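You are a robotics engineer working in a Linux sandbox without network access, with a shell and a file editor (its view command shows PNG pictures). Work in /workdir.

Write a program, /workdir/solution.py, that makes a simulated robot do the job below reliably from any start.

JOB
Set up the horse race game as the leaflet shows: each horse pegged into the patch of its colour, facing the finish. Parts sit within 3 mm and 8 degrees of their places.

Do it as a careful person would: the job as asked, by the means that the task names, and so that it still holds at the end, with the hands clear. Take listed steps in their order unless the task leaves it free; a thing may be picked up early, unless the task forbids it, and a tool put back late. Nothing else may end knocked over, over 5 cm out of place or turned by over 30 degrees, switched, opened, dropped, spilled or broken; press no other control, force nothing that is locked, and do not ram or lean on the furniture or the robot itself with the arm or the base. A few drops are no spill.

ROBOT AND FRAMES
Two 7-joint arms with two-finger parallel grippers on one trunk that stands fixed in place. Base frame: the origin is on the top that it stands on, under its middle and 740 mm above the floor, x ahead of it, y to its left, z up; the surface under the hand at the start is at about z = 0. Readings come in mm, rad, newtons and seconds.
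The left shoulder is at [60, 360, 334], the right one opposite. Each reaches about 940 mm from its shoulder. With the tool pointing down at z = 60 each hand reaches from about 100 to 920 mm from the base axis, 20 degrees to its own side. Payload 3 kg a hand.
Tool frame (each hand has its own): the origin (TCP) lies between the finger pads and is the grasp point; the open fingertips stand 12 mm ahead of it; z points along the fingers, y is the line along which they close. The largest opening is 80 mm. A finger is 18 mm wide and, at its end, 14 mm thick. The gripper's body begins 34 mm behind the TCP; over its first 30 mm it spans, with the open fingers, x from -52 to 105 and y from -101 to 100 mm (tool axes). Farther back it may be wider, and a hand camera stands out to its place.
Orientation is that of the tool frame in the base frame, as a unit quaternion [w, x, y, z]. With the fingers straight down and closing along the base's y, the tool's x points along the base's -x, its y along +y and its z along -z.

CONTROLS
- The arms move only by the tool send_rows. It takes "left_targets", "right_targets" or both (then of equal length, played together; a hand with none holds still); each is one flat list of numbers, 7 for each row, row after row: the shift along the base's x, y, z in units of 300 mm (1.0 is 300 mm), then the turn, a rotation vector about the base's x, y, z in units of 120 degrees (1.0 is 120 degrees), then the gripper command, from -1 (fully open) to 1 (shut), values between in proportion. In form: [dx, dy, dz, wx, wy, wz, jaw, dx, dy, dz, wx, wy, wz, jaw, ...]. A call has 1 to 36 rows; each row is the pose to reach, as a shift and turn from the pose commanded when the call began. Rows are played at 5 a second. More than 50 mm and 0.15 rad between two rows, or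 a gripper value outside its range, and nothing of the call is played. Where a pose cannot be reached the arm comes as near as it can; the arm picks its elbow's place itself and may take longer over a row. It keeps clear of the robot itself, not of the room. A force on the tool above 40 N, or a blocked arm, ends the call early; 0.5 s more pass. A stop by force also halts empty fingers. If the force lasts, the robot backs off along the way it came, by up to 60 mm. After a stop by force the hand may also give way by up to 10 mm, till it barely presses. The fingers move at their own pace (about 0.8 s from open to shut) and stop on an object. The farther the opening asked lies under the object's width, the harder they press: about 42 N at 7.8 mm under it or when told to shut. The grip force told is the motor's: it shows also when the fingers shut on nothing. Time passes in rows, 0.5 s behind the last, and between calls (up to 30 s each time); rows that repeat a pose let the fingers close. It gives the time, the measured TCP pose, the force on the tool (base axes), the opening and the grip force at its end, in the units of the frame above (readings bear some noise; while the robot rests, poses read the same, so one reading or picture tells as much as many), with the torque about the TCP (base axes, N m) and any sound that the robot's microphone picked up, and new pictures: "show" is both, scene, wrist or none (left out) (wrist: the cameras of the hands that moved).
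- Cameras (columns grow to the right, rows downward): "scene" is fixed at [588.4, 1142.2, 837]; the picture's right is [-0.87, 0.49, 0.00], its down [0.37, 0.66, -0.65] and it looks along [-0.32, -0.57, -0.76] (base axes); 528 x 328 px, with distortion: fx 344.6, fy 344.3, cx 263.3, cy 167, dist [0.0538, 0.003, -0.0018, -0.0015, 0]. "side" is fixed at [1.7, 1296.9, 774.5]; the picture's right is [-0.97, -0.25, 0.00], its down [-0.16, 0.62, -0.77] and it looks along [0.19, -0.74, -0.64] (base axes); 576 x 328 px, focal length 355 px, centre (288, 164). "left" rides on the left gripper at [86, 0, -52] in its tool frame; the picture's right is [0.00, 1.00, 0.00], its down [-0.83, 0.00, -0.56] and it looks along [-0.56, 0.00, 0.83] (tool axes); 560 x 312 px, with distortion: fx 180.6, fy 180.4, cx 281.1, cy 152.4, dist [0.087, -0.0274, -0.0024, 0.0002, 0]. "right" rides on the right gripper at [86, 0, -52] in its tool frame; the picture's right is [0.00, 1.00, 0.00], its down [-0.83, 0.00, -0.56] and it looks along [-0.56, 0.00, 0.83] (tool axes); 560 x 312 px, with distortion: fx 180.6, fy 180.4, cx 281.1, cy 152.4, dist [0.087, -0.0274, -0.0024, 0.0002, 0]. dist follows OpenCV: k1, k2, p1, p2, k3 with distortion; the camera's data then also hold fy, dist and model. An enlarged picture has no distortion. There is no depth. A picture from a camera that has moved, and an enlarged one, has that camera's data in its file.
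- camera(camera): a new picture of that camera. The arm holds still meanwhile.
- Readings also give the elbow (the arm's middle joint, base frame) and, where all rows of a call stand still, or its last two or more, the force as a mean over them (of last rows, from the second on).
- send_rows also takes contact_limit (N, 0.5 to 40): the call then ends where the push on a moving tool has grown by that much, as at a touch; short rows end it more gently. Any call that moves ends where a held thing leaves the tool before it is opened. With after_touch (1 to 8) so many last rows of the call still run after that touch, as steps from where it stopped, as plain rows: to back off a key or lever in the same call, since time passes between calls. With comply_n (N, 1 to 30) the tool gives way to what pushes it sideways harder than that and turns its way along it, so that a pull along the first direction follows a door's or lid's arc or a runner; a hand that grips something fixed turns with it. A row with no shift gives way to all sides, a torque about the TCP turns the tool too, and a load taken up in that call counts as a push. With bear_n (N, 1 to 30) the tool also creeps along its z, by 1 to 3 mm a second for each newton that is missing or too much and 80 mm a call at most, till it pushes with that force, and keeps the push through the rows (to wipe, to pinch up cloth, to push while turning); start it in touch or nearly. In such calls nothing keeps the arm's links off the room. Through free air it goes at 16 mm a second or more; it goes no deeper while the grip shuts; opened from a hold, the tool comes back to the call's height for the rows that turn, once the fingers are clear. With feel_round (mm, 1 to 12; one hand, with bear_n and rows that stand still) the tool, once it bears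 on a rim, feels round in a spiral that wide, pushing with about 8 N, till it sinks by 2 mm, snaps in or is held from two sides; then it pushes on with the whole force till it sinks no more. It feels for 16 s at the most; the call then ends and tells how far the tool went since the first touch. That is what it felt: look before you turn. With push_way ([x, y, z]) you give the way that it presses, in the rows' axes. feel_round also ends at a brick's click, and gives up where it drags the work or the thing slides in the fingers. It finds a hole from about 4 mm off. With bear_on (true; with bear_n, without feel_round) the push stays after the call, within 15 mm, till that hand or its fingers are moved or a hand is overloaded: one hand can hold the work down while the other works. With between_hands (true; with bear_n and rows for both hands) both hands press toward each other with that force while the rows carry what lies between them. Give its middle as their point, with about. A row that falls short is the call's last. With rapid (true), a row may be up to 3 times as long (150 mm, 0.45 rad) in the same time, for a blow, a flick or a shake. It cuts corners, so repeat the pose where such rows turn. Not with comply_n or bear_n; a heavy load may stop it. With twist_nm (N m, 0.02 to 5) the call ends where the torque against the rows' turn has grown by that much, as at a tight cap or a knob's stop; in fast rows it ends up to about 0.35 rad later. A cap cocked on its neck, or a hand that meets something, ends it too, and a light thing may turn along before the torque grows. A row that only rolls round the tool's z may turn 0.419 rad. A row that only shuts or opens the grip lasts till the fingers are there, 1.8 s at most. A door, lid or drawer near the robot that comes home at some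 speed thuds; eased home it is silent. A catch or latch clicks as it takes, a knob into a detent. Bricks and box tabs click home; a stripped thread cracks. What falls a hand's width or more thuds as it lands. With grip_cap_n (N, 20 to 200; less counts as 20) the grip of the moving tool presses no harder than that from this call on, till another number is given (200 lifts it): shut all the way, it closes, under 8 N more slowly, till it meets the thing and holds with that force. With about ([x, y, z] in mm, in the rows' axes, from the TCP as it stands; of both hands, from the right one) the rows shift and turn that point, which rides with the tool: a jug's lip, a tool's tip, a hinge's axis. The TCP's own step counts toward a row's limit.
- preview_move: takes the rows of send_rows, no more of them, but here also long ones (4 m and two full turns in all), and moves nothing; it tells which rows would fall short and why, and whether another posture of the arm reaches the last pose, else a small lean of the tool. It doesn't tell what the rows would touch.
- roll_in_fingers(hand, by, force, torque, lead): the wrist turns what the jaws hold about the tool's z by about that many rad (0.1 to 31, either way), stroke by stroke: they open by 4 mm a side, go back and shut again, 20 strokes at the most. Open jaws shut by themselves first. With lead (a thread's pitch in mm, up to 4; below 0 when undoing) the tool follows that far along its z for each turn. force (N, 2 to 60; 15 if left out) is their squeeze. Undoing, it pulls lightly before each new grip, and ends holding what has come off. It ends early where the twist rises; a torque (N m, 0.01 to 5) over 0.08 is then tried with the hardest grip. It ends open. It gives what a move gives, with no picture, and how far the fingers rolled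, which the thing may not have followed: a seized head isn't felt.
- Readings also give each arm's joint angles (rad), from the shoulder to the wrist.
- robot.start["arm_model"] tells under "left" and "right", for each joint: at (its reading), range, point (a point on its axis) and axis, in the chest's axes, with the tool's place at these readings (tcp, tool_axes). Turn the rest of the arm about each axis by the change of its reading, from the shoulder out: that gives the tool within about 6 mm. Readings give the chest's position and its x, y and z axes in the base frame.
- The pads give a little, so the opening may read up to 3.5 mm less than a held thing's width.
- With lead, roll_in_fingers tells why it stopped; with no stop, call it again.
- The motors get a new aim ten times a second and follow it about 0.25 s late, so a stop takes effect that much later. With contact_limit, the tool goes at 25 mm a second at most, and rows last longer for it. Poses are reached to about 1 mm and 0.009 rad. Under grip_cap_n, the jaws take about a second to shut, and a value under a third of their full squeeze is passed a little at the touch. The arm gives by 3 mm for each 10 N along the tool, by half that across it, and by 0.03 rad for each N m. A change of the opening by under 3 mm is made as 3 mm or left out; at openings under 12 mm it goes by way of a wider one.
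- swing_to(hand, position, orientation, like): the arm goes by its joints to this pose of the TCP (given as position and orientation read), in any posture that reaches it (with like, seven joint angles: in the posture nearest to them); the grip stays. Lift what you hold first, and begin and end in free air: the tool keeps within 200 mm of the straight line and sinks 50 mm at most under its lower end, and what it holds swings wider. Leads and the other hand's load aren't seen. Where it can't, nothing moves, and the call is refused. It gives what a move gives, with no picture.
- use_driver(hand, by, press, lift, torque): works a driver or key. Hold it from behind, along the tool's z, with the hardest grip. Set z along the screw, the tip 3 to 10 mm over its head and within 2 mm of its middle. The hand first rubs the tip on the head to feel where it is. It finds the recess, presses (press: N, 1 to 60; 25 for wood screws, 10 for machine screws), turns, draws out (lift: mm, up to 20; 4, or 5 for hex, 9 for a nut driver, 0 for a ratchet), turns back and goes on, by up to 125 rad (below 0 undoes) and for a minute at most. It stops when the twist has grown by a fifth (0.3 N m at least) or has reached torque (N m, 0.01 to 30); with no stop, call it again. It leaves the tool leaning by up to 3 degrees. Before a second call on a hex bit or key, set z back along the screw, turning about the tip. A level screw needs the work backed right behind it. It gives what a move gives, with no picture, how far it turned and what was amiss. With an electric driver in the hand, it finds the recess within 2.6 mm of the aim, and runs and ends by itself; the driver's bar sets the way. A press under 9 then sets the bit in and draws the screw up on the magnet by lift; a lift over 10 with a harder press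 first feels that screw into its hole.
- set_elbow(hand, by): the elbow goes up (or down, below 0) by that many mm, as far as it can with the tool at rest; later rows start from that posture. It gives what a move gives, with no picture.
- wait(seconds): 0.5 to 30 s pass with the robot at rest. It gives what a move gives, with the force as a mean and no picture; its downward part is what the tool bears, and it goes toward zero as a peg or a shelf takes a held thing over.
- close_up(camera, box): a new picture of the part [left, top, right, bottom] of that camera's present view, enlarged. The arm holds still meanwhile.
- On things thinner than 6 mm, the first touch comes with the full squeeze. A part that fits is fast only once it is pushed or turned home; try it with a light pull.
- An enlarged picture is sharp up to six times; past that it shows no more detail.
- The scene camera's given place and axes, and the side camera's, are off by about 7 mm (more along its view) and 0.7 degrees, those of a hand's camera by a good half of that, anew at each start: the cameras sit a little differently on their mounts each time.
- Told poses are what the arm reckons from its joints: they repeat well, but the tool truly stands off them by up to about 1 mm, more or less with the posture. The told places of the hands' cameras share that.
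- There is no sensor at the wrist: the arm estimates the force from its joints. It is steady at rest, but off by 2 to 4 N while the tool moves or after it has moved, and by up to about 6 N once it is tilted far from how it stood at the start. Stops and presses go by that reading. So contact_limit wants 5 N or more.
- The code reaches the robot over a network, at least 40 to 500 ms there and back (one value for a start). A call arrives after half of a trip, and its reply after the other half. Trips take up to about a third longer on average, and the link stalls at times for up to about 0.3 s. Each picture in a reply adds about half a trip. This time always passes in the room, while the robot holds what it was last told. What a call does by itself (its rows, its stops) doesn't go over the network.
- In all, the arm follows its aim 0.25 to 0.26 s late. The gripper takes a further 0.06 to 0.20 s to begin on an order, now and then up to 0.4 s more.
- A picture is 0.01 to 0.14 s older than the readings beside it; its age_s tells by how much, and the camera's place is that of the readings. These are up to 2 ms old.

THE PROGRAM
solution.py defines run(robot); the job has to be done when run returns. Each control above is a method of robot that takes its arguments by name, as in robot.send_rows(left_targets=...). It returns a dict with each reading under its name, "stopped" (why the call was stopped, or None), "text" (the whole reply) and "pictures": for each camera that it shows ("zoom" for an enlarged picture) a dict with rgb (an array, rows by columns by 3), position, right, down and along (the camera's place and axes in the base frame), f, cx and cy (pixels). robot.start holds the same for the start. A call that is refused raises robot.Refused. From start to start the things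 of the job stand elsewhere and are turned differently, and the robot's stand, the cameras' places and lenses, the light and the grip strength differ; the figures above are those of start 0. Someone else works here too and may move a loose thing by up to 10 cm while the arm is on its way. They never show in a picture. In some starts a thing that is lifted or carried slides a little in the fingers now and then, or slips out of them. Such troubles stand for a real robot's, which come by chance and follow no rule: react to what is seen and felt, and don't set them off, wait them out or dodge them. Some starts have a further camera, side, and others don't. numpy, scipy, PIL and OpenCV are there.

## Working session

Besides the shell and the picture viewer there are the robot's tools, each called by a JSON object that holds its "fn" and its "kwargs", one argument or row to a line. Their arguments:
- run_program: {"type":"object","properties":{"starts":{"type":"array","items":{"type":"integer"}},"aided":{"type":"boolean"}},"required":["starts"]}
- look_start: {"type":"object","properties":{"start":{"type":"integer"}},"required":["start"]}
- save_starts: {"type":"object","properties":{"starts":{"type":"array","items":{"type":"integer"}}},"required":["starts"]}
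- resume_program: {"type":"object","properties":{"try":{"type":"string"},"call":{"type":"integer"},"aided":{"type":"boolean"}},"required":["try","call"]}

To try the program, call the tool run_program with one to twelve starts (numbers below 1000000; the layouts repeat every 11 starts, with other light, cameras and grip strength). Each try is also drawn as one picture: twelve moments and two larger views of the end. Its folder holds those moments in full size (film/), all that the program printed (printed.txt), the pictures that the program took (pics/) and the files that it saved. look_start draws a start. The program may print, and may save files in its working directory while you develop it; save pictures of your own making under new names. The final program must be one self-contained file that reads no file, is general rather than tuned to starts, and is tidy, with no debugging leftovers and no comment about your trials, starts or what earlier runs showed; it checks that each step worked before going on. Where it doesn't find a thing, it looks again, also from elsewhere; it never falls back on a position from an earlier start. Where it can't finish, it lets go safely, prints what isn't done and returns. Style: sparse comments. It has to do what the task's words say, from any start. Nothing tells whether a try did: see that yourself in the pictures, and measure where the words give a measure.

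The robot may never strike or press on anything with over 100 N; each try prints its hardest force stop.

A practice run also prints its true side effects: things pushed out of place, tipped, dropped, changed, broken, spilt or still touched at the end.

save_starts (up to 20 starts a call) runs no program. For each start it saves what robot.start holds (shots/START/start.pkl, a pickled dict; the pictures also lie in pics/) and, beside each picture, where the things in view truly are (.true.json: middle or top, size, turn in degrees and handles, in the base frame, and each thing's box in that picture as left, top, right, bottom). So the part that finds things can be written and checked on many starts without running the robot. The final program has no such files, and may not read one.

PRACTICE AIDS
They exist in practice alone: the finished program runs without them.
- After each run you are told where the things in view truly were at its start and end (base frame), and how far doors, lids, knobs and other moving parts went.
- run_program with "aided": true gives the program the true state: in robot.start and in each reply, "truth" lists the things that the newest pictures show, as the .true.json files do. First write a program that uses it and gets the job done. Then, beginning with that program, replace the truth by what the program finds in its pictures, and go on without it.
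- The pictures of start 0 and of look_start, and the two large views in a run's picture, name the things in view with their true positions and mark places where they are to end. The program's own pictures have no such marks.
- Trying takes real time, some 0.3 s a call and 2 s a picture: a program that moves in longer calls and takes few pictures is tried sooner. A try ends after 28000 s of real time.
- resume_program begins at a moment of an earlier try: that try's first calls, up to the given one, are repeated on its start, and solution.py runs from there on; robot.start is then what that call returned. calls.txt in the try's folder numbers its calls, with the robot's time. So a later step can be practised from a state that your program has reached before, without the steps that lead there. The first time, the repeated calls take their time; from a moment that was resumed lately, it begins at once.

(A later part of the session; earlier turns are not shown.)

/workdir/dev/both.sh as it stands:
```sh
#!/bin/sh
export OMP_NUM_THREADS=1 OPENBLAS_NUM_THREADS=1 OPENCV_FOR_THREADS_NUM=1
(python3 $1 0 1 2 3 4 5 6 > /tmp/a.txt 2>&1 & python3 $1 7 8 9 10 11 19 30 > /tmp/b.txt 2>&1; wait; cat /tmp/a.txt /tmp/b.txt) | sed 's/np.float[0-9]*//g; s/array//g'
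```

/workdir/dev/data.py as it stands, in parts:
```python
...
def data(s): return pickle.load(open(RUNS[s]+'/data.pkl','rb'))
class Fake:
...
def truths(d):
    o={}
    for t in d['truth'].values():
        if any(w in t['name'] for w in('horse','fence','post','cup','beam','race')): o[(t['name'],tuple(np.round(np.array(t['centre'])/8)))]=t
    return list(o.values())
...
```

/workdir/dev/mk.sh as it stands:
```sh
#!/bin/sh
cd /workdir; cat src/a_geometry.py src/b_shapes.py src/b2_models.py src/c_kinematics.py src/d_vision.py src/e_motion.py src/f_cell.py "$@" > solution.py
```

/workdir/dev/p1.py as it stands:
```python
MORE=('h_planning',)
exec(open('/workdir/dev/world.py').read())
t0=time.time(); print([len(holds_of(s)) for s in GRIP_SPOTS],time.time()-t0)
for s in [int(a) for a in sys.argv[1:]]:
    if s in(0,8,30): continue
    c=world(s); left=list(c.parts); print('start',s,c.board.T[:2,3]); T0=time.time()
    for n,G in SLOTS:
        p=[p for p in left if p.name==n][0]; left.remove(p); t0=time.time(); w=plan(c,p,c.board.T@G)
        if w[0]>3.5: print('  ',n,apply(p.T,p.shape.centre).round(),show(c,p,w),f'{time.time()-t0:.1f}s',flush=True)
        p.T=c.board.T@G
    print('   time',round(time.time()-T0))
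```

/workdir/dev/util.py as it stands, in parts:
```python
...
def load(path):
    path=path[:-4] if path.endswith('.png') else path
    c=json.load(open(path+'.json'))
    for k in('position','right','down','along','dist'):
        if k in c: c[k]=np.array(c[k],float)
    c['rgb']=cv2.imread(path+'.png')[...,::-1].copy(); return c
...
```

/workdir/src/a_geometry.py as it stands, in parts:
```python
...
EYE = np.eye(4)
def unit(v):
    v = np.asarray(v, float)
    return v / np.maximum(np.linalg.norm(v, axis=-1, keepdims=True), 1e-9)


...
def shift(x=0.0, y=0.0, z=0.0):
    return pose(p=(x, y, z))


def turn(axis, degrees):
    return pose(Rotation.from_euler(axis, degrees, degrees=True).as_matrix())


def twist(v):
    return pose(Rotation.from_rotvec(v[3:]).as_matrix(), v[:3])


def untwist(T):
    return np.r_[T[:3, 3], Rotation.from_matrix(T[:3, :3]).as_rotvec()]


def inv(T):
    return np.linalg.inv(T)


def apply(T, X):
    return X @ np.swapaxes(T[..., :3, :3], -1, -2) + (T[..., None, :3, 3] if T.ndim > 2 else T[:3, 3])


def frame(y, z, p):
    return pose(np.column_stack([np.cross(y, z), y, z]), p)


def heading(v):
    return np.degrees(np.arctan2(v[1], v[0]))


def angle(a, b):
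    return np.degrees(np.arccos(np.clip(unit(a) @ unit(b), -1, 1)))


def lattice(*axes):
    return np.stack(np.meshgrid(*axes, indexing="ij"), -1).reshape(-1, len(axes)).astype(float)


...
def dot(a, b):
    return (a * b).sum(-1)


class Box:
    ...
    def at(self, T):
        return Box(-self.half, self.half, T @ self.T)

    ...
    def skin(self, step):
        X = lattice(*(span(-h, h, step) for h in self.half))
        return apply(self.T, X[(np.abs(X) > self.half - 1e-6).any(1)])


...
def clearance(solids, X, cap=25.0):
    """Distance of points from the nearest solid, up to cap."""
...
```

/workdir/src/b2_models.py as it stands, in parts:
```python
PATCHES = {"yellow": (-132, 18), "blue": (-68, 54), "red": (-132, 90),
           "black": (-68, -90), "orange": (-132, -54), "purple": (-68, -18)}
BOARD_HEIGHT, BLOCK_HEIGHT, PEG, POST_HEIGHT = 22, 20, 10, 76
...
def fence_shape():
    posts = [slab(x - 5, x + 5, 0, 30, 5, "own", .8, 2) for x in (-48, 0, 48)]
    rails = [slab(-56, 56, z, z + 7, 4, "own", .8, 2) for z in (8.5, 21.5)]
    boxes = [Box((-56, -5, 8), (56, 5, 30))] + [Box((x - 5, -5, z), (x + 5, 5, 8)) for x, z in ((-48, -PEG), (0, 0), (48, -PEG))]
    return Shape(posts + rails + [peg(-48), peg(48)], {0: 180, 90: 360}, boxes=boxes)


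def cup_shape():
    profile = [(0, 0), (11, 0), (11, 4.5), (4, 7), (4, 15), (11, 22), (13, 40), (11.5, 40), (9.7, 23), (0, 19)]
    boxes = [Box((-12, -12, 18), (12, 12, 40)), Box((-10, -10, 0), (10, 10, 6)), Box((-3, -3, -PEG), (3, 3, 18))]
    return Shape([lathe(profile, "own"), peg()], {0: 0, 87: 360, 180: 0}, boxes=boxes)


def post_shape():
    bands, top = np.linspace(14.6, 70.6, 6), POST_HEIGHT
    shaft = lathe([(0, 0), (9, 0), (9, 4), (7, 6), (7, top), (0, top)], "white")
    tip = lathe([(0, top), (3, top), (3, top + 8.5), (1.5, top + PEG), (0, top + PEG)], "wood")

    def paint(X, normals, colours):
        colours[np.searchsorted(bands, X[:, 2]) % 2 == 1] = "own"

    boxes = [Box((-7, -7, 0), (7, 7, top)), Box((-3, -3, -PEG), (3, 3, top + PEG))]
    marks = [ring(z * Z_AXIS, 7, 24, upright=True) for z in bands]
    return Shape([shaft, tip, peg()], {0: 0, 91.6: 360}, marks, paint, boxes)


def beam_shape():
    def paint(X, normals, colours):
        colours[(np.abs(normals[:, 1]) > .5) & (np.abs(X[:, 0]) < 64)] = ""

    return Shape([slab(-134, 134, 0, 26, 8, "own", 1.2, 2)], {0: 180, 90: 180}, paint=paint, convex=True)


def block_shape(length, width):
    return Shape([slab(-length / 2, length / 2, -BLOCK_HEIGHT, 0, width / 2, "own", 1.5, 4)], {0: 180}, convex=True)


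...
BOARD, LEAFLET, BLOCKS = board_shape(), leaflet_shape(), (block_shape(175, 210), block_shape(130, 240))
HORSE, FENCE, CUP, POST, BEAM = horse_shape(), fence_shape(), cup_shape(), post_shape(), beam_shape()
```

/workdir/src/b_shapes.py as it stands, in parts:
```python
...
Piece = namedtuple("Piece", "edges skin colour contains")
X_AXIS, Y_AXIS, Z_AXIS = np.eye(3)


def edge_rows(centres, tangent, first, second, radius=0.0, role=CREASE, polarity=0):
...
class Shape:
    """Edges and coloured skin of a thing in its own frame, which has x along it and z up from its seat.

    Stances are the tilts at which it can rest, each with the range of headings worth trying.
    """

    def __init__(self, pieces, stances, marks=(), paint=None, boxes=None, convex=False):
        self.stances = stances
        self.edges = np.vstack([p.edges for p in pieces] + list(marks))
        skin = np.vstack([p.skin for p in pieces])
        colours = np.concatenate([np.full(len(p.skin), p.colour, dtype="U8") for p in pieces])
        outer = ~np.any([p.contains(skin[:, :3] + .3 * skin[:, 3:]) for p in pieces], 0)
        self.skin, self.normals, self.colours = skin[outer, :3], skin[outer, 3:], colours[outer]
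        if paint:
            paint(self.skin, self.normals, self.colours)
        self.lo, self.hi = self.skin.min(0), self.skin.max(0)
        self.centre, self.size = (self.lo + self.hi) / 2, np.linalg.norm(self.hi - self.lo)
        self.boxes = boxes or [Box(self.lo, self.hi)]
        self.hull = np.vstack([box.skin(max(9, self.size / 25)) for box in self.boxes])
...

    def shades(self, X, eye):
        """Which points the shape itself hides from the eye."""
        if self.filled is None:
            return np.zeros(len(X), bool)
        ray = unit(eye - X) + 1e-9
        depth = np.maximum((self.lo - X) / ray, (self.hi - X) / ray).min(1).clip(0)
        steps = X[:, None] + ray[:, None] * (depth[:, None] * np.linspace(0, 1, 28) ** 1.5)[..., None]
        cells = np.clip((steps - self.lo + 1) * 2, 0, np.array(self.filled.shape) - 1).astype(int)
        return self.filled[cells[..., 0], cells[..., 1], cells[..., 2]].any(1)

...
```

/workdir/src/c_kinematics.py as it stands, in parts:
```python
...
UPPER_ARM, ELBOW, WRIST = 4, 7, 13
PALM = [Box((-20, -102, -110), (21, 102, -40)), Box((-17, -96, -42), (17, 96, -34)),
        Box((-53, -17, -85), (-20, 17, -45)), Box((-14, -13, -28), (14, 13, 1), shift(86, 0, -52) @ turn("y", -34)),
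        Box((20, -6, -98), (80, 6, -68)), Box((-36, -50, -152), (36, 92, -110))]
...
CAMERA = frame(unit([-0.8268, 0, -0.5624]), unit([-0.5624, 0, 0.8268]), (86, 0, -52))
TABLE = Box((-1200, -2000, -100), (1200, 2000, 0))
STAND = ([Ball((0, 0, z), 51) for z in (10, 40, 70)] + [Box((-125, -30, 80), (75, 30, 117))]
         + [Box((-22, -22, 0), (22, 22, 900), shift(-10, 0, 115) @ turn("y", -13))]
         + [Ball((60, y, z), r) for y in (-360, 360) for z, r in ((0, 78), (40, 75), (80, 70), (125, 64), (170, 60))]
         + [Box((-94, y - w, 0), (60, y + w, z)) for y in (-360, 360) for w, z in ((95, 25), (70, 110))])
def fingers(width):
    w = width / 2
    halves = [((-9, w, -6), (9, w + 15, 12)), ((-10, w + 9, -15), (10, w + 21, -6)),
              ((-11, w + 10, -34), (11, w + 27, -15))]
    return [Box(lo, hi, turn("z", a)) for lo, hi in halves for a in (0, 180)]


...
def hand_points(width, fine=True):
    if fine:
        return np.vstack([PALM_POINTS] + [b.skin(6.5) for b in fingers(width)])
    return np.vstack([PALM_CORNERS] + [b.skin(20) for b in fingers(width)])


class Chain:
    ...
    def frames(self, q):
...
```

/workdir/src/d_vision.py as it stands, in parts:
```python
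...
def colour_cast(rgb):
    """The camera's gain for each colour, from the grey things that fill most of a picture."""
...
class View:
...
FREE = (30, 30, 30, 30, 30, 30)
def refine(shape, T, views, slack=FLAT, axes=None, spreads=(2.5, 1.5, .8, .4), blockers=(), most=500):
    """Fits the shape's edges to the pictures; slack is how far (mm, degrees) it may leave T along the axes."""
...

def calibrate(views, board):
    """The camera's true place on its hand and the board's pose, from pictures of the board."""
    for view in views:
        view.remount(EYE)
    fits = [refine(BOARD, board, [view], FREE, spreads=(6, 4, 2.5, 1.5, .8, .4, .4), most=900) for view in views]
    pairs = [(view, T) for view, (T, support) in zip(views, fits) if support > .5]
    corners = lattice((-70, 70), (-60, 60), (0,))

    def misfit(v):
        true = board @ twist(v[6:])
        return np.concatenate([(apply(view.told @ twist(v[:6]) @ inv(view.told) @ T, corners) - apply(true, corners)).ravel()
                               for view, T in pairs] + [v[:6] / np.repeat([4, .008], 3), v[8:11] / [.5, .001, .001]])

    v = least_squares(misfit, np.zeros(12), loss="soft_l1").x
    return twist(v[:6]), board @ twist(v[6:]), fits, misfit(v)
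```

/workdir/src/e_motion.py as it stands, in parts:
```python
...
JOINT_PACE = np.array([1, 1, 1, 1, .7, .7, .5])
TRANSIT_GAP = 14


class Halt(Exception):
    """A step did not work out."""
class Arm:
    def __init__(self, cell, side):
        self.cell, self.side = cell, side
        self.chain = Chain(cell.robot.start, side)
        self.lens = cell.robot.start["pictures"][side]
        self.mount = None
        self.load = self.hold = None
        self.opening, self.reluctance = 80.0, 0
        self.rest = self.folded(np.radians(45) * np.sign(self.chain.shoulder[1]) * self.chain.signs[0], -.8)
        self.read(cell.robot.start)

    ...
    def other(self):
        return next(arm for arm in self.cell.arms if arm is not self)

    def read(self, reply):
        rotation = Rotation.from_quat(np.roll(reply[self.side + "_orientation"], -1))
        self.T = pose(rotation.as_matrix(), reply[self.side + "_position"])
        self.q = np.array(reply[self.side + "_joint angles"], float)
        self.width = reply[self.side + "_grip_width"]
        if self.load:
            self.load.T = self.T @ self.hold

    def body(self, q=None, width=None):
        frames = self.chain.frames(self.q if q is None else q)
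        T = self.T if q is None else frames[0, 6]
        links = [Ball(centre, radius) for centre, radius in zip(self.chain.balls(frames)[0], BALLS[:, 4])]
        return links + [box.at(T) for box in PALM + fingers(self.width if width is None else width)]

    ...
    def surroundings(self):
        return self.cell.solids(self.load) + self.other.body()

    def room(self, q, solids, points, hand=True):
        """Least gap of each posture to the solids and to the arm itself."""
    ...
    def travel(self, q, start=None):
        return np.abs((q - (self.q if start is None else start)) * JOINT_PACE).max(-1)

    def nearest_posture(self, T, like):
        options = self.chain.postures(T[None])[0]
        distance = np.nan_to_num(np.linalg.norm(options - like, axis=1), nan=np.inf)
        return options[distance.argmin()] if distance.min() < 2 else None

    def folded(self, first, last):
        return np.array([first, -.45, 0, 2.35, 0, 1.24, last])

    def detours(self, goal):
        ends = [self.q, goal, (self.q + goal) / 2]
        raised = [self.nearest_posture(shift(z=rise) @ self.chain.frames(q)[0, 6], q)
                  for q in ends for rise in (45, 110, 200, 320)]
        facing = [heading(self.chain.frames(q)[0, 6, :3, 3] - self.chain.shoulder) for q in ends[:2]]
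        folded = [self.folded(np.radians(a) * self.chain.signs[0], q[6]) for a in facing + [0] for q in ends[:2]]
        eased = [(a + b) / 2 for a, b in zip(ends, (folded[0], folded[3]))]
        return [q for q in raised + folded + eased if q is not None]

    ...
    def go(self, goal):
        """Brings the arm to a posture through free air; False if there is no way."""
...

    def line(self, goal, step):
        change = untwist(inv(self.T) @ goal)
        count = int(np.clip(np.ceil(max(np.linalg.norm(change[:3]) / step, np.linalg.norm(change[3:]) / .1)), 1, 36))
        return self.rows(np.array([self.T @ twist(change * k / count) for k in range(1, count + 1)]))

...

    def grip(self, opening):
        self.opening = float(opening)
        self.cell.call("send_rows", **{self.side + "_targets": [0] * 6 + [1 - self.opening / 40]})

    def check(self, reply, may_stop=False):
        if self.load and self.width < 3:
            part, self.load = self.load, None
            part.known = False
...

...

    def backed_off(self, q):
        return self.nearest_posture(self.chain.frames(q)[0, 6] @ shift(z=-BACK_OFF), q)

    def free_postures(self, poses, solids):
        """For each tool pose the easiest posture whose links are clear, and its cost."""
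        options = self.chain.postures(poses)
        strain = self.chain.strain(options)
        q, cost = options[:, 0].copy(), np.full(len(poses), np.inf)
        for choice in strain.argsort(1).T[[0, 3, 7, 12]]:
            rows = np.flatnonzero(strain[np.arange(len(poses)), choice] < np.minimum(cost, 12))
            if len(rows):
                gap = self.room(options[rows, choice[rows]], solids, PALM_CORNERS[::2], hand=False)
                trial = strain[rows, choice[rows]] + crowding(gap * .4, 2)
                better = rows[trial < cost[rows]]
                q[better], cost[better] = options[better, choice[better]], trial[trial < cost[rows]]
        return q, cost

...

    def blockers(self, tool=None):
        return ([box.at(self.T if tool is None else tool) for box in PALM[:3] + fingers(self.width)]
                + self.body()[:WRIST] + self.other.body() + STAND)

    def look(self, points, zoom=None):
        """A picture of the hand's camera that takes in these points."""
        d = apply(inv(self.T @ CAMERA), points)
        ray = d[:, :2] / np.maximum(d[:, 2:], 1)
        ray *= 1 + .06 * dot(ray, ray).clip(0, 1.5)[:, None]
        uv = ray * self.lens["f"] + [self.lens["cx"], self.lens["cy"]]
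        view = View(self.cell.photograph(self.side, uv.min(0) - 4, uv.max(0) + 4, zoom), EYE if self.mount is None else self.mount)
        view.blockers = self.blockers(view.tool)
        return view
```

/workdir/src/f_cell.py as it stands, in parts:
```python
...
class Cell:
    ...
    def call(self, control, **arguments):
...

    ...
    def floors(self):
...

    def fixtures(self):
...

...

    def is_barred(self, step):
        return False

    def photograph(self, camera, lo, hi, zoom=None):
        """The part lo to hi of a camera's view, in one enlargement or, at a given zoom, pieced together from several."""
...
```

View /workdir/start0/pics/000_scene.png

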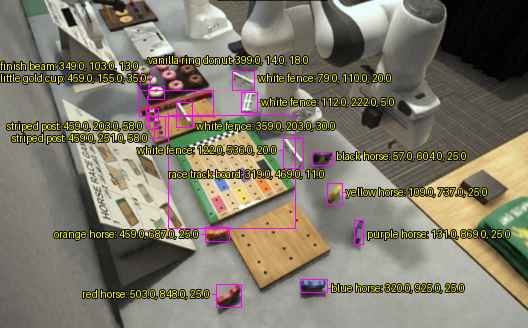

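```bash
cd /workdir; cp -r src src_bak1
python3 - <<'E'
import re
def sub(f,a,b,n=1):
    s=open(f).read(); assert a in s,(f,a); open(f,'w').write(s.replace(a,b) if n==0 else s.replace(a,b,n))
f='src/b_shapes.py'
sub(f,'''    Stances are the tilts at which it can rest, each with the range of headings worth trying.
    """

    def __init__(self, pieces, stances, marks=(), paint=None, boxes=None, convex=False):
        self.stances = stances
''','''    Stances are the tilts at which it can rest, each with the range of headings worth trying.
    Turns is in how many headings it looks alike.
    """

    def __init__(self, pieces, stances, marks=(), paint=None, boxes=None, convex=False, turns=1):
        self.stances, self.is_round = stances, turns == ROUND
        self.symmetries = np.array([turn("z", 360 * k / turns) for k in range(turns)])
''')
sub(f,'''X_AXIS, Y_AXIS, Z_AXIS = np.eye(3)
''','''X_AXIS, Y_AXIS, Z_AXIS = np.eye(3)
ROUND = 24
''')
sub(f,'''    def shades(self, X, eye):''','''    def offset(self, first, second):
        """How far the shape's ends lie apart between two poses."""
        ends = lattice(*zip(self.lo, self.hi)) * [not self.is_round, 0, 1]
        return np.linalg.norm(apply(first @ self.symmetries, ends) - apply(second, ends), axis=-1).max(1).min()

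    def shades(self, X, eye):''')
f='src/b2_models.py'
sub(f,'{0: 180, 90: 360}, boxes=boxes)','{0: 180, 90: 360}, boxes=boxes, turns=2)')
sub(f,'{0: 0, 87: 360, 180: 0}, boxes=boxes)','{0: 0, 87: 360, 180: 0}, boxes=boxes, turns=ROUND)')
sub(f,'{0: 0, 91.6: 360}, marks, paint, boxes)','{0: 0, 91.6: 360}, marks, paint, boxes, turns=ROUND)')
sub(f,'{0: 180, 90: 180}, paint=paint, convex=True)','{0: 180, 90: 180}, paint=paint, convex=True, turns=2)')
sub(f,'"own", 1.5, 4)], {0: 180}, convex=True)','"own", 1.5, 4)], {0: 180}, convex=True, turns=2)')
open(f,'a').write('''
# The leaflet's steps: each part with its pose on the board, whose x points to the finish.
SLOTS = ([(f"{colour} horse", shift(*patch)) for colour, patch in PATCHES.items()]
         + [("fence", shift(x, y)) for y in (122, -122) for x in (-104, 24)] + [("cup", shift(158, 18))]
         + [("post", shift(116, y)) for y in (122, -122)] + [("beam", shift(116, 0, POST_HEIGHT) @ turn("z", 90))])
''')
f='src/d_vision.py'
s=open(f).read(); s=s[:s.index('def calibrate')]+'''def calibrate(views, board, give):
    """The camera's true place on its hand and the board's pose, which may shift by give; None if the pictures don't tell."""
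    fits = [refine(BOARD, board, [view], FREE, spreads=(6, 4, 2.5, 1.5, .8, .4, .4), most=900) for view in views]
    pairs = [(view, T) for view, (T, support) in zip(views, fits) if support > .5]
    corners = lattice((-70, 70), (-60, 60), (0,))
    leeway = np.array([4, 4, 4, .008, .008, .008, give, give, .5, .001, .001, give / 300])

    def misfit(v):
        true = apply(board @ twist(v[6:]), corners)
        gaps = [apply(view.told @ twist(v[:6]) @ inv(view.told) @ T, corners) - true for view, T in pairs]
        return np.append(gaps, v / leeway)

    if len(pairs) < (2 if give > 1 else 1):
        return None
    v = least_squares(misfit, np.zeros(12), loss="soft_l1").x
    return twist(v[:6]), board @ twist(v[6:])
'''
open(f,'w').write(s)
E
cat > src/h_planning.py <<'E'


# ---------------------------------------------------------------- choosing grips

# A hold is the part's pose in the tool frame; a station is where and how an arm takes or leaves the part.
Hold = namedtuple("Hold", "T width cost")
Station = namedtuple("Station", "cost arm hold T q opening")
Meeting = namedtuple("Meeting", "giver giving taker taking hold T")
RISE, BACK_OFF, HANDOVER_COST = 60, 55, 5

# Closing axis, middle of the gripped spot, width there and a cost.
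GRIP_SPOTS = {
    HORSE: [(s * axis, *rest) for s in (1, -1) for axis, *rest in (
        (Y_AXIS, (0, 0, 22), 10, 0), (Y_AXIS, (-10, 0, 23), 10, .5), (Y_AXIS, (10, 0, 24), 10, .4), (Y_AXIS, (17, 0, 31), 10, 1.5),
        (X_AXIS, (0, 0, -1), 50, .5), (Z_AXIS, (-3, 0, 15), 30.5, 1.5))],
    FENCE: [(Y_AXIS, (x, 0, z), width, cost + (z - 19) / 20) for z in (19, 25)
            for x, width, cost in ((0, 10, .1), (-24, 8, 0), (24, 8, 0), (-48, 10, 1.5), (48, 10, 1.5))]
    + [(Z_AXIS, (0, 0, 15), 30, .5), (Z_AXIS, (-27, 0, 18.5), 20, .3), (Z_AXIS, (27, 0, 18.5), 20, .3)],
    CUP: [(Y_AXIS, (0, 0, 32), 25.6, 0), (Y_AXIS, (0, 0, 2), 22, .5)],
    POST: [(Y_AXIS, (0, 0, z), 14, cost) for z, cost in ((18, .5), (32, .2), (46, 0), (57, 0), (67, .3))],
    BEAM: [(axis, (x, 0, 14), width, abs(x) / 100) for axis, width in ((Y_AXIS, 16), (Z_AXIS, 26)) for x in (-75, -55, -30, 0, 30, 55, 75)]}
# Roll and yaw by which the hand may be askew to the part, from square on to bold.
SKEWS = [[(0, 0)], list(lattice((0, -4, 4, -8, 8), (0,))), list(lattice((0, -8, 8, -16, 16), (0, -15, 15, -30, 30)))]


@functools.cache
def holds_of(shape):
    holds = []
    for axis, centre, width, cost in GRIP_SPOTS[shape]:
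        tools = np.array([frame(axis, np.roll(np.abs(axis), 1), centre) @ turn("y", a) @ shift(z=-depth)
                          for a, depth in lattice(np.arange(0, 360, 15), (0, 4.5, 8.5))])
        X = apply(inv(tools), shape.skin[::3])
        free = np.minimum(clearance(PALM, X, 5) - 3.5, clearance(fingers(width + 1), X, 1)).min(1) > 0
        holds += [Hold(inv(T), width, cost + (np.linalg.norm(T[:3, 3] - centre) / 8) ** 2) for T in tools[free]]
    return holds


def is_watchable(shape, hold):
    """Whether the hand's camera has an end of the held part in view."""
    d = apply(inv(CAMERA) @ hold, np.array([(x, 0, shape.hi[2]) for x in (shape.lo[0], shape.hi[0])]))
    return shape is not BEAM or (np.abs(d[:, 1]) < .72 * d[:, 2]).any()


def crowding(gap, least):
    return np.where(gap < least, np.inf, 2 * (1 - np.minimum(gap, 9) / 9) ** 2)


def hand_cost(cell, part, tools, opening):
    """A cost for each tool pose that grows as the hand nears anything but the part."""
    X = apply(tools, hand_points(opening))
    others = [apply(other.T, other.shape.hull) for other in cell.parts if other is not part and other.T is not None]
    others = np.vstack(others + [np.zeros((0, 3))])
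    others = others[np.linalg.norm(others - tools[:, :3, 3].mean(0), axis=1) < 240]
    return (crowding(clearance([TABLE] + cell.floors(), X, 9).min(1), 1.2) / 2 + crowding(clearance(cell.fixtures(), X, 9).min(1), 1.5)
            + crowding(clearance(PALM + fingers(opening), apply(inv(tools), others), 9).min(1, initial=9), 1.5))


def askew(tools, pivots, roll, yaw):
    turns = Rotation.from_rotvec(np.radians(yaw) * Z_AXIS) * Rotation.from_rotvec(np.radians(roll) * unit(np.cross(tools[:, :3, 1], Z_AXIS)))
    out = tools.copy()
    out[:, :3, :3], out[:, :3, 3] = turns.as_matrix() @ tools[:, :3, :3], pivots + turns.apply(tools[:, :3, 3] - pivots)
    return out


def approaches(cell, part, T, holds, skews, placing):
    """The free tool poses from above for the part at T: rows of cost, hold number, pose and opening."""
    square = T @ part.shape.symmetries[:, None] @ inv(np.array([hold.T for hold in holds]))
    turns, which = np.nonzero((square[..., 2, 2] < -.45) & (np.abs(square[..., 2, 1]) < .2))
    square, found = square[turns, which], []
    widths = np.array([hold.width for hold in holds])[which]
    for roll, yaw in skews if len(square) else ():
        tools = askew(square, (T if placing else square)[..., :3, 3], roll, yaw)
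        cost = abs(roll) / (3 if placing else 5) + abs(yaw) / 8 + 3 * (1 + tools[:, 2, 2]) + placing * 10 * (tools[:, 2, 2] + .68).clip(0)
        wanted = apply(tools, hand_points(10, fine=False))[..., 2].min(1) > 1
        for width, (spare, price) in itertools.product(set(widths), ((7, 0),) if placing else ((14, 0), (7, .8))):
            rows, opening = np.flatnonzero(wanted & (widths == width)), min(80, width + spare + .6 * abs(yaw) + .3 * abs(roll) * (not placing))
            if len(rows) and (roll or yaw) and not placing:
                rows = rows[clearance(PALM + fingers(opening), apply(inv(tools[rows]) @ T, part.shape.skin[::5]), 3).min(1) > 2]
            for i, near in zip(rows, hand_cost(cell, part, tools[rows], opening)) if len(rows) else ():
                wanted[i] = near > .8
                if near < np.inf:
                    found.append((cost[i] + near + price, which[i], tools[i], opening))
    return found


def stations(cell, part, T, holds, arms, boldness, placing):
    """For each arm and hold the best way to take or leave the part at T, the cheapest first."""
    pegged = placing or clearance(cell.floors(), apply(T, part.shape.hull)).min() < -5
    found, best = approaches(cell, part, T, holds, SKEWS[min(boldness, 2 - pegged) * (not part.shape.is_round)], placing), {}
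    for arm in arms if found else ():
        q, strain = arm.free_postures(np.array([row[2] for row in found]), cell.solids(part) + arm.other.body(arm.other.rest))
        totals = strain + arm.reluctance + [row[0] for row in found]
        for i in np.argsort(totals)[:np.isfinite(totals).sum()]:
            _, number, tool, opening = found[i]
            best.setdefault((arm, number), Station(totals[i], arm, holds[number], tool, q[i], opening))
    return sorted(best.values(), key=lambda station: station.cost + station.hold.cost)


def sharing_costs(shape, first, seconds):
    """How well each second hold goes with the first: costs, and the second's tool pose in the first's frame."""
    tools = first.T @ shape.symmetries[::1 + shape.is_round, None] @ inv(np.array([hold.T for hold in seconds]))
    mine, gap = PALM + fingers(first.width + 10), np.zeros(tools.shape[:2])
    apart = np.linalg.norm(tools[..., :3, 3] - 150 * tools[..., :3, 2] + 150 * Z_AXIS, axis=-1) > 150
    for width in {hold.width for hold in seconds}:
        rows = np.array([hold.width == width for hold in seconds]) & apart
        gap[rows] = clearance(mine, apply(tools[rows], hand_points(width + 14, fine=False)), 15).min(1, initial=15)
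    cost = 1.5 * crowding(gap * .6, 2.5) + .6 * np.abs(tools[..., 2, 2] + .2)
    return cost.min(0), tools[cost.argmin(0), np.arange(len(seconds))]


def meeting(cell, part, giver, first, second, relative):
    """Postures in which the giver, with the first hold, can pass the part on, or None."""
    taker = giver.other
    sweeps = [relative @ shift(z=-back) for back in (0, 15, 35)] + [shift(z=back) @ relative for back in (15, 35)]
    if clearance(PALM + fingers(first.width + 10), apply(np.array(sweeps), hand_points(second.width + 14))).min() < 3.5:
        return None
    wrists = np.array([-200 * Z_AXIS, apply(relative, -200 * Z_AXIS)])
    across = unit(wrists[1] - wrists[0]) * np.sign(taker.chain.shoulder[1])
    middle = relative[:3, 3] / 2
    up = wrists.mean(0) - middle + [1, .1, 0]
    local = inv(frame(across, unit(up - (up @ across) * across), middle))
    board = cell.board.T[1, 3]
    places = lattice((300, 390, 480), np.linspace(0, .8 * board, 2 + int(abs(board) / 150)), (190, 260, 340), (-35, 0, 35), (0, 35, 70))
    tools = np.array([shift(x, y, z) @ turn("z", yaw) @ turn("y", -pitch) @ local for x, y, z, yaw, pitch in places])
    solids = cell.solids(part)
    giving, cost = giver.free_postures(tools, solids)
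    taking, strain = taker.free_postures(tools @ relative, solids)
    cost = .5 * (cost + strain) + (places[:, 2] - 190) / 200 + np.abs(places[:, 1] - board) / 500
    laden = np.vstack([hand_points(first.width + 10, fine=False), apply(first.T, part.shape.hull)])
    for i in np.argsort(cost)[:min(40, np.isfinite(cost).sum())]:
        sides = (giver, giving[i], laden, taking[i]), (taker, taking[i], hand_points(second.width + 14, fine=False), giving[i])
        if all(arm.room(q, solids + arm.other.body(opposite)[:WRIST + 2], points)[0] > 16 and arm.moved(q, back=BACK_OFF) is not None
               for arm, q, points, opposite in sides):
            return Meeting(giver, giving[i], taker, taking[i], second, relative)
    return None


def relays(cell, part, starts, ends):
    """Ways from a start to an end by one or two hand-overs: their costs, ends and hand-overs, the cheapest first."""
    shape, holds, ways = part.shape, holds_of(part.shape), []
    for start in starts[:30]:
        others = [end for end in ends if end.arm is not start.arm][:60]
        for end, cost, relative in zip(others, *sharing_costs(shape, start.hold, [end.hold for end in others])) if others else ():
            ways.append((HANDOVER_COST + cost + end.hold.cost, start, end, [(start.arm, start.hold, end.hold, relative)]))
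    if min((way[0] + way[1].cost + way[2].cost for way in ways), default=np.inf) > 3.2 * HANDOVER_COST:
        prices = np.array([hold.cost for hold in holds])
        for arm in cell.arms:
            firsts, lasts = ([(s, *sharing_costs(shape, s.hold, holds)) for s in [s for s in side if s.arm is arm][:10]] for side in (starts, ends))
            for (start, there, outward), (end, back, inward) in itertools.product(firsts, lasts):
                i = np.argmin(there + back + prices)
                steps = [(arm, start.hold, holds[i], outward[i]), (arm.other, holds[i], end.hold, inv(inward[i]))]
                ways.append((2 * HANDOVER_COST + there[i] + back[i] + prices[i] + end.hold.cost, start, end, steps))
    ways = [(cost + start.cost + start.hold.cost + end.cost, start, end, steps) for cost, start, end, steps in ways]
    return sorted((way for way in ways if way[0] < np.inf), key=lambda way: way[0])


def plan(cell, part, goal):
    """The cheapest way to bring the part to its goal: its cost and the stations and meetings on it, none if there is no way."""
    holds, holder, best = holds_of(part.shape), cell.holder(part), (np.inf, [])
    for boldness, enough in enumerate((7, 30, 0)):
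        if holder:
            starts = [Station(0, holder, holder.held(), None, None, None)]
            ends = stations(cell, part, goal, [starts[0].hold], [holder], boldness, True)
        else:
            starts, ends = stations(cell, part, part.T, holds, cell.arms, boldness, False), []
        if not ends or ends[0].cost > 2 * HANDOVER_COST:
            ends += stations(cell, part, goal, [hold for hold in holds if is_watchable(part.shape, hold.T)], cell.arms, boldness, True)
        direct = [(start.cost + start.hold.cost + end.cost, [start, end]) for start in starts for end in ends
                  if start.arm is end.arm and start.hold is end.hold]
        best = min(direct + [best], key=lambda way: way[0])
        for cost, start, end, steps in relays(cell, part, starts, ends)[:12] if boldness and best[0] > 2 * HANDOVER_COST else ():
            meetings = [meeting(cell, part, *step) for step in steps] if cost < best[0] else [None]
            if all(meetings):
                best = cost, [start, *meetings, end]
        if best[0] < enough:
            break
    return best
E
python3 - <<'E'
def sub(f,a,b,n=1):
    s=open(f).read(); assert a in s,(f,a); open(f,'w').write(s.replace(a,b) if n==0 else s.replace(a,b,n))
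f='/workdir/src/e_motion.py'
sub(f,'''        self.mount = None
        self.load = self.hold = None
        self.opening, self.reluctance = 80.0, 0
''','''        self.cast, self.mount = colour_cast(self.lens["rgb"]), EYE
        self.load = self.hold = None
        self.opening, self.reluctance, self.barred = 80.0, 0, []
''')
sub(f,'''    def body(self, q=None, width=None):''','''    def held(self):
        return Hold(self.hold, self.width + 1, 0)

    def body(self, q=None):''')
sub(f,'fingers(self.width if width is None else width)]','fingers(self.width)]')
sub(f,'return self.cell.solids(self.load) + self.other.body()','return self.cell.solids(self.load) + self.other.body() + [CLUTTER]')
sub(f,'''TRANSIT_GAP = 14
''','''TRANSIT_GAP = 14
CLUTTER = Box((-100, -2000, 0), (900, 2000, 40))
''')
sub(f,'''    def folded(self, first, last):''','''    def moved(self, q, up=0, back=0):
        """The posture near q with the tool raised or drawn back, or None."""
        return self.nearest_posture(shift(z=up) @ self.chain.frames(q)[0, 6] @ shift(z=-back), q)

    def folded(self, first, last):''')
sub(f,'''        raised = [self.nearest_posture(shift(z=rise) @ self.chain.frames(q)[0, 6], q)
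                  for q in ends for rise in (45, 110, 200, 320)]''','''        raised = [self.moved(q, rise) for q in ends for rise in (45, 110, 200, 320)]''')
sub(f,'''    def backed_off(self, q):
        return self.nearest_posture(self.chain.frames(q)[0, 6] @ shift(z=-BACK_OFF), q)

''','''    def approach(self, q, up=0, back=0):
        """Goes to above or behind a posture, which is barred from then on if there is no way."""
        goal = self.moved(q, up, back)
        if goal is None or not self.go(goal):
            self.barred.append(q)
            raise Halt(f"the {self.side} arm has no way there")

''')
sub(f,'''        strain = self.chain.strain(options)
        q, cost''','''        strain = self.chain.strain(options)
        for barred in self.barred:
            strain[self.travel(options, barred) < .2] = np.inf
        q, cost''')
s=open(f).read()
a=s.index('    def line(self, goal, step):'); b=s.index('    def grip(self, opening):')
s=s[:a]+'''    def line(self, goals, step):
        poses = [self.T]
        for goal in goals:
            start, change = poses[-1], untwist(inv(poses[-1]) @ goal)
            count = int(max(np.linalg.norm(change[:3]) / step, np.linalg.norm(change[3:]) / .1)) + 1
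            poses += [start @ twist(change * k / count) for k in range(1, count + 1)]
        return self.rows(np.array(poses[1:37]))

    def reaches(self, rows):
        return "fall short" not in self.cell.robot.preview_move(**rows)["text"]

    def slide(self, *goals, step=25, **options):
        """Moves the tool in straight lines; True if it was stopped on the way."""
        reply = self.cell.call("send_rows", **self.line(goals, step), **options)
        self.check(reply, may_stop=True)
        return bool(reply["stopped"])

    def rise(self, height):
        self.slide(shift(z=min(height, 12)) @ self.T, shift(z=height) @ self.T)

'''+s[b:]
a=s.index('    def blockers(self')
s=s[:a]+'''    def look(self, points, zoom=None):
        """A picture of the hand's camera that takes in these points."""
        d = apply(inv(self.T @ CAMERA @ self.mount), points)
        ray = d[:, :2] / np.maximum(d[:, 2:], 1)
        ray *= 1 + .06 * dot(ray, ray).clip(0, 1.5)[:, None]
        uv = ray * self.lens["f"] + [self.lens["cx"], self.lens["cy"]]
        view = View(self.cell.photograph(self.side, uv.min(0) - 4, uv.max(0) + 4, zoom), self.cast, self.mount)
        view.blockers = [box.at(view.tool) for box in PALM[:3] + fingers(self.width)] + self.body()[:WRIST] + self.other.body() + STAND
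        return view
'''
open(f,'w').write(s)
f='/workdir/src/f_cell.py'
sub(f,'''    def is_barred(self, step):
        return False
''','''    def holder(self, part):
        return next((arm for arm in self.arms if arm.load is part), None)
''')
E
cat > dev/world.py <<'E'
exec(open('/workdir/dev/data.py').read())
def world(s):
    d=data(s); c=Cell(Fake(d['start'])); tr=truths(d); get=lambda n:[t for t in tr if n in t['name']]
    b=get('board')[0]; c.board.T=shift(*b['centre'][:2],22)@turn('z',b['yaw'])
    t=get('leaflet')[0]; c.leaflet.T=shift(*t['centre'][:2],0)@turn('z',t['yaw']+90)@shift(-96.5)
    for k,n in zip(c.blocks,('horse block','fence block')): t=get(n)[0]; k.T=shift(*t['centre'][:2],20)@turn('z',t['yaw'])
    G=pickle.load(open('/workdir/dev/cache/G.pkl','rb'))[s]
    for p in c.parts:
        i=[i for i,g in enumerate(G) if p.name in g[0]][0]; T=G.pop(i)[2]; C=apply(T,p.shape.centre)
        T=min((shift(*C[:2])@turn('z',heading(T[:3,0]))@R for R in [shift(z=f-apply(turn('x',tl)@shift(*-p.shape.centre),p.shape.skin)[:,2].min())@turn('x',tl)@shift(*-p.shape.centre) for f in(0,10,22) for tl in list(p.shape.stances)+[-90,-87]]),key=lambda U:np.abs(U-T).sum())
        p.T=T; p.known=True
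    for a in c.arms: a.q=a.rest; a.T=a.chain.frames(a.q)[0,6]
    c.surveyed=True
    return c
exec(open('/workdir/dev/show.py').read())
E
cat > dev/show.py <<'E'
def show(c,p,way):
    if not way[1]: return 'NO WAY'
    o=f'{way[0]:.1f}'
    for st in way[1]:
        if isinstance(st,Station):
            if st.T is None: continue
            o+=f' [{st.arm.side[0]} c{st.cost:.1f} tilt{angle(st.T[:3,2],-Z_AXIS):.0f} roll{np.degrees(np.arcsin(st.T[2,1])):.0f} at{inv(st.hold.T)[:3,3].round()} w{st.hold.width:.0f}+{st.opening-st.hold.width:.0f}]'
        else: o+=f' <meet {st.giver.chain.frames(st.giving)[0,6,:3,3].round()} w{st.hold.width:.0f}>'
    return o
E
sed -i 's/w\[0\]>3.5/w[0]>6/' dev/p1.py; time dev/both.sh dev/p1.py
```

```text
[438, 496, 115, 247, 162] 1.627319097518921
start 1 [361. 276.]
   red horse [354. 211.  28.] 8.2 [r c0.5 tilt3 roll0 at[-0. -8. -1.] w50+14] <meet [475. 208. 185.] w10> [l c0.0 tilt0 roll0 at[ 0. -0. 26.] w10+7] 1.5s
   time 28
start 2 [335. 180.]
   cup [ 502. -107.   12.] 7.0 [r c0.5 tilt3 roll0 at[4. 0. 2.] w22+14] <meet [472. 133. 249.] w26> [l c0.1 tilt15 roll0 at[-1.  0. 36.] w26+7] 2.3s
   time 22
start 3 [333.  36.]
   time 17
start 4 [310. 385.]
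   fence [549.  95.  20.] 12.5 [r c0.2 tilt15 roll0 at[-24.   0.  19.] w8+14] <meet [390. 273. 176.] w10> [l c4.9 tilt60 roll0 at[52.  0. 27.] w10+7] 5.2s
   time 21
start 5 [343. 383.]
   purple horse [184. 678.   7.] 14.5 [l c0.5 tilt0 roll-0 at[-3. -8. 15.] w30+14] <meet [485. 315. 186.] w10> [r c4.7 tilt60 roll0 at[14.  0. 26.] w10+7] 1.2s
   time 17
start 6 [325. 272.]
   time 25
[438, 496, 115, 247, 162] 1.787322998046875
start 7 [335. 380.]
   black horse [178. 645.   6.] 16.7 [l c1.7 tilt1 roll-1 at[-3. -8. 15.] w30+15] <meet [485. 313. 186.] w10> [r c5.7 tilt60 roll0 at[14.  0. 26.] w10+7] 1.5s
   purple horse [135. 489.  25.] 7.2 [l c5.7 tilt15 roll0 at[10.  0. 24.] w10+32] [l c1.1 tilt15 roll0 at[10.  0. 24.] w10+7] 10.4s
   time 29
start 9 [339. 478.]
   time 26
start 10 [318. -27.]
   time 16
start 11 [319. 469.]
   fence [110. 222.   5.] 8.0 [r c0.8 tilt0 roll0 at[27. -8. 18.] w20+14] <meet [413. 363. 188.] w8> [l c0.6 tilt15 roll0 at[-24.   0.  19.] w8+7] 2.3s
   time 19
start 19 [ 341. -512.]
   purple horse [ 138. -474.   25.] 7.7 [r c5.7 tilt15 roll0 at[-10.  -0.  23.] w10+32] [r c1.4 tilt15 roll0 at[-10.  -0.  23.] w10+7] 11.6s
   time 36
real	2m14.378s
user	3m55.373s
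sys	0m10.312s
```

```bash
cd /workdir; ls src; grep -n "def " src/e_motion.py src/f_cell.py src/h_planning.py | head -70; cat start0/pics/*.true.json 2>/dev/null | head -c 600; ls runs | tail -3; ls runs/$(ls runs | tail -1)
```

```text
a_geometry.py
b2_models.py
b_shapes.py
c_kinematics.py
d2_matching.py
d_vision.py
e_motion.py
f_cell.py
g_finding.py
h_planning.py
src/e_motion.py:15:    def __init__(self, cell, side):
src/e_motion.py:26:    def other(self):
src/e_motion.py:29:    def read(self, reply):
src/e_motion.py:37:    def held(self):
src/e_motion.py:40:    def body(self, q=None):
src/e_motion.py:46:    def outline(self):
src/e_motion.py:50:    def surroundings(self):
src/e_motion.py:53:    def room(self, q, solids, points, hand=True):
src/e_motion.py:64:    def travel(self, q, start=None):
src/e_motion.py:67:    def nearest_posture(self, T, like):
src/e_motion.py:72:    def moved(self, q, up=0, back=0):
src/e_motion.py:76:    def folded(self, first, last):
src/e_motion.py:79:    def detours(self, goal):
src/e_motion.py:87:    def route(self, goal, barred=()):
src/e_motion.py:93:        def passable(i, j):
src/e_motion.py:114:    def legs(self, start, end):
src/e_motion.py:122:    def swing(self, q):
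src/e_motion.py:139:    def go(self, goal):
src/e_motion.py:155:    def rows(self, poses):
src/e_motion.py:160:    def line(self, goals, step):
src/e_motion.py:168:    def reaches(self, rows):
src/e_motion.py:171:    def slide(self, *goals, step=25, **options):
src/e_motion.py:177:    def rise(self, height):
src/e_motion.py:180:    def grip(self, opening):
src/e_motion.py:184:    def check(self, reply, may_stop=False):
src/e_motion.py:192:    def park(self):
src/e_motion.py:195:    def approach(self, q, up=0, back=0):
src/e_motion.py:202:    def free_postures(self, poses, solids):
src/e_motion.py:218:    def best_postures(self, poses):
src/e_motion.py:224:    def tool_poses_to_see(self, target, distances, elevations, bearings):
src/e_motion.py:230:    def look(self, points, zoom=None):
src/f_cell.py:6:    def __init__(self, name, shape, colour):
src/f_cell.py:13:    def solids(self):
src/f_cell.py:18:    def __init__(self, robot):
src/f_cell.py:28:    def call(self, control, **arguments):
src/f_cell.py:35:    def things(self):
src/f_cell.py:38:    def bounds(self):
src/f_cell.py:50:    def floors(self):
src/f_cell.py:53:    def fixtures(self):
src/f_cell.py:56:    def solids(self, *skip):
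src/f_cell.py:59:    def holder(self, part):
src/f_cell.py:62:    def photograph(self, camera, lo, hi, zoom=None):
src/f_cell.py:90:    def outlooks(self, spots, height):
src/h_planning.py:27:def holds_of(shape):
src/h_planning.py:38:def is_watchable(shape, hold):
src/h_planning.py:44:def crowding(gap, least):
src/h_planning.py:48:def hand_cost(cell, part, tools, opening):
src/h_planning.py:58:def askew(tools, pivots, roll, yaw):
src/h_planning.py:65:def approaches(cell, part, T, holds, skews, placing):
src/h_planning.py:86:def stations(cell, part, T, holds, arms, boldness, placing):
src/h_planning.py:99:def sharing_costs(shape, first, seconds):
src/h_planning.py:111:def meeting(cell, part, giver, first, second, relative):
src/h_planning.py:138:def relays(cell, part, starts, ends):
src/h_planning.py:157:def plan(cell, part, goal):
014_start4
014_start6
014_start9
calls.txt
data.pkl
film
film.png
log.txt
pics
printed.txt
solution.py
```

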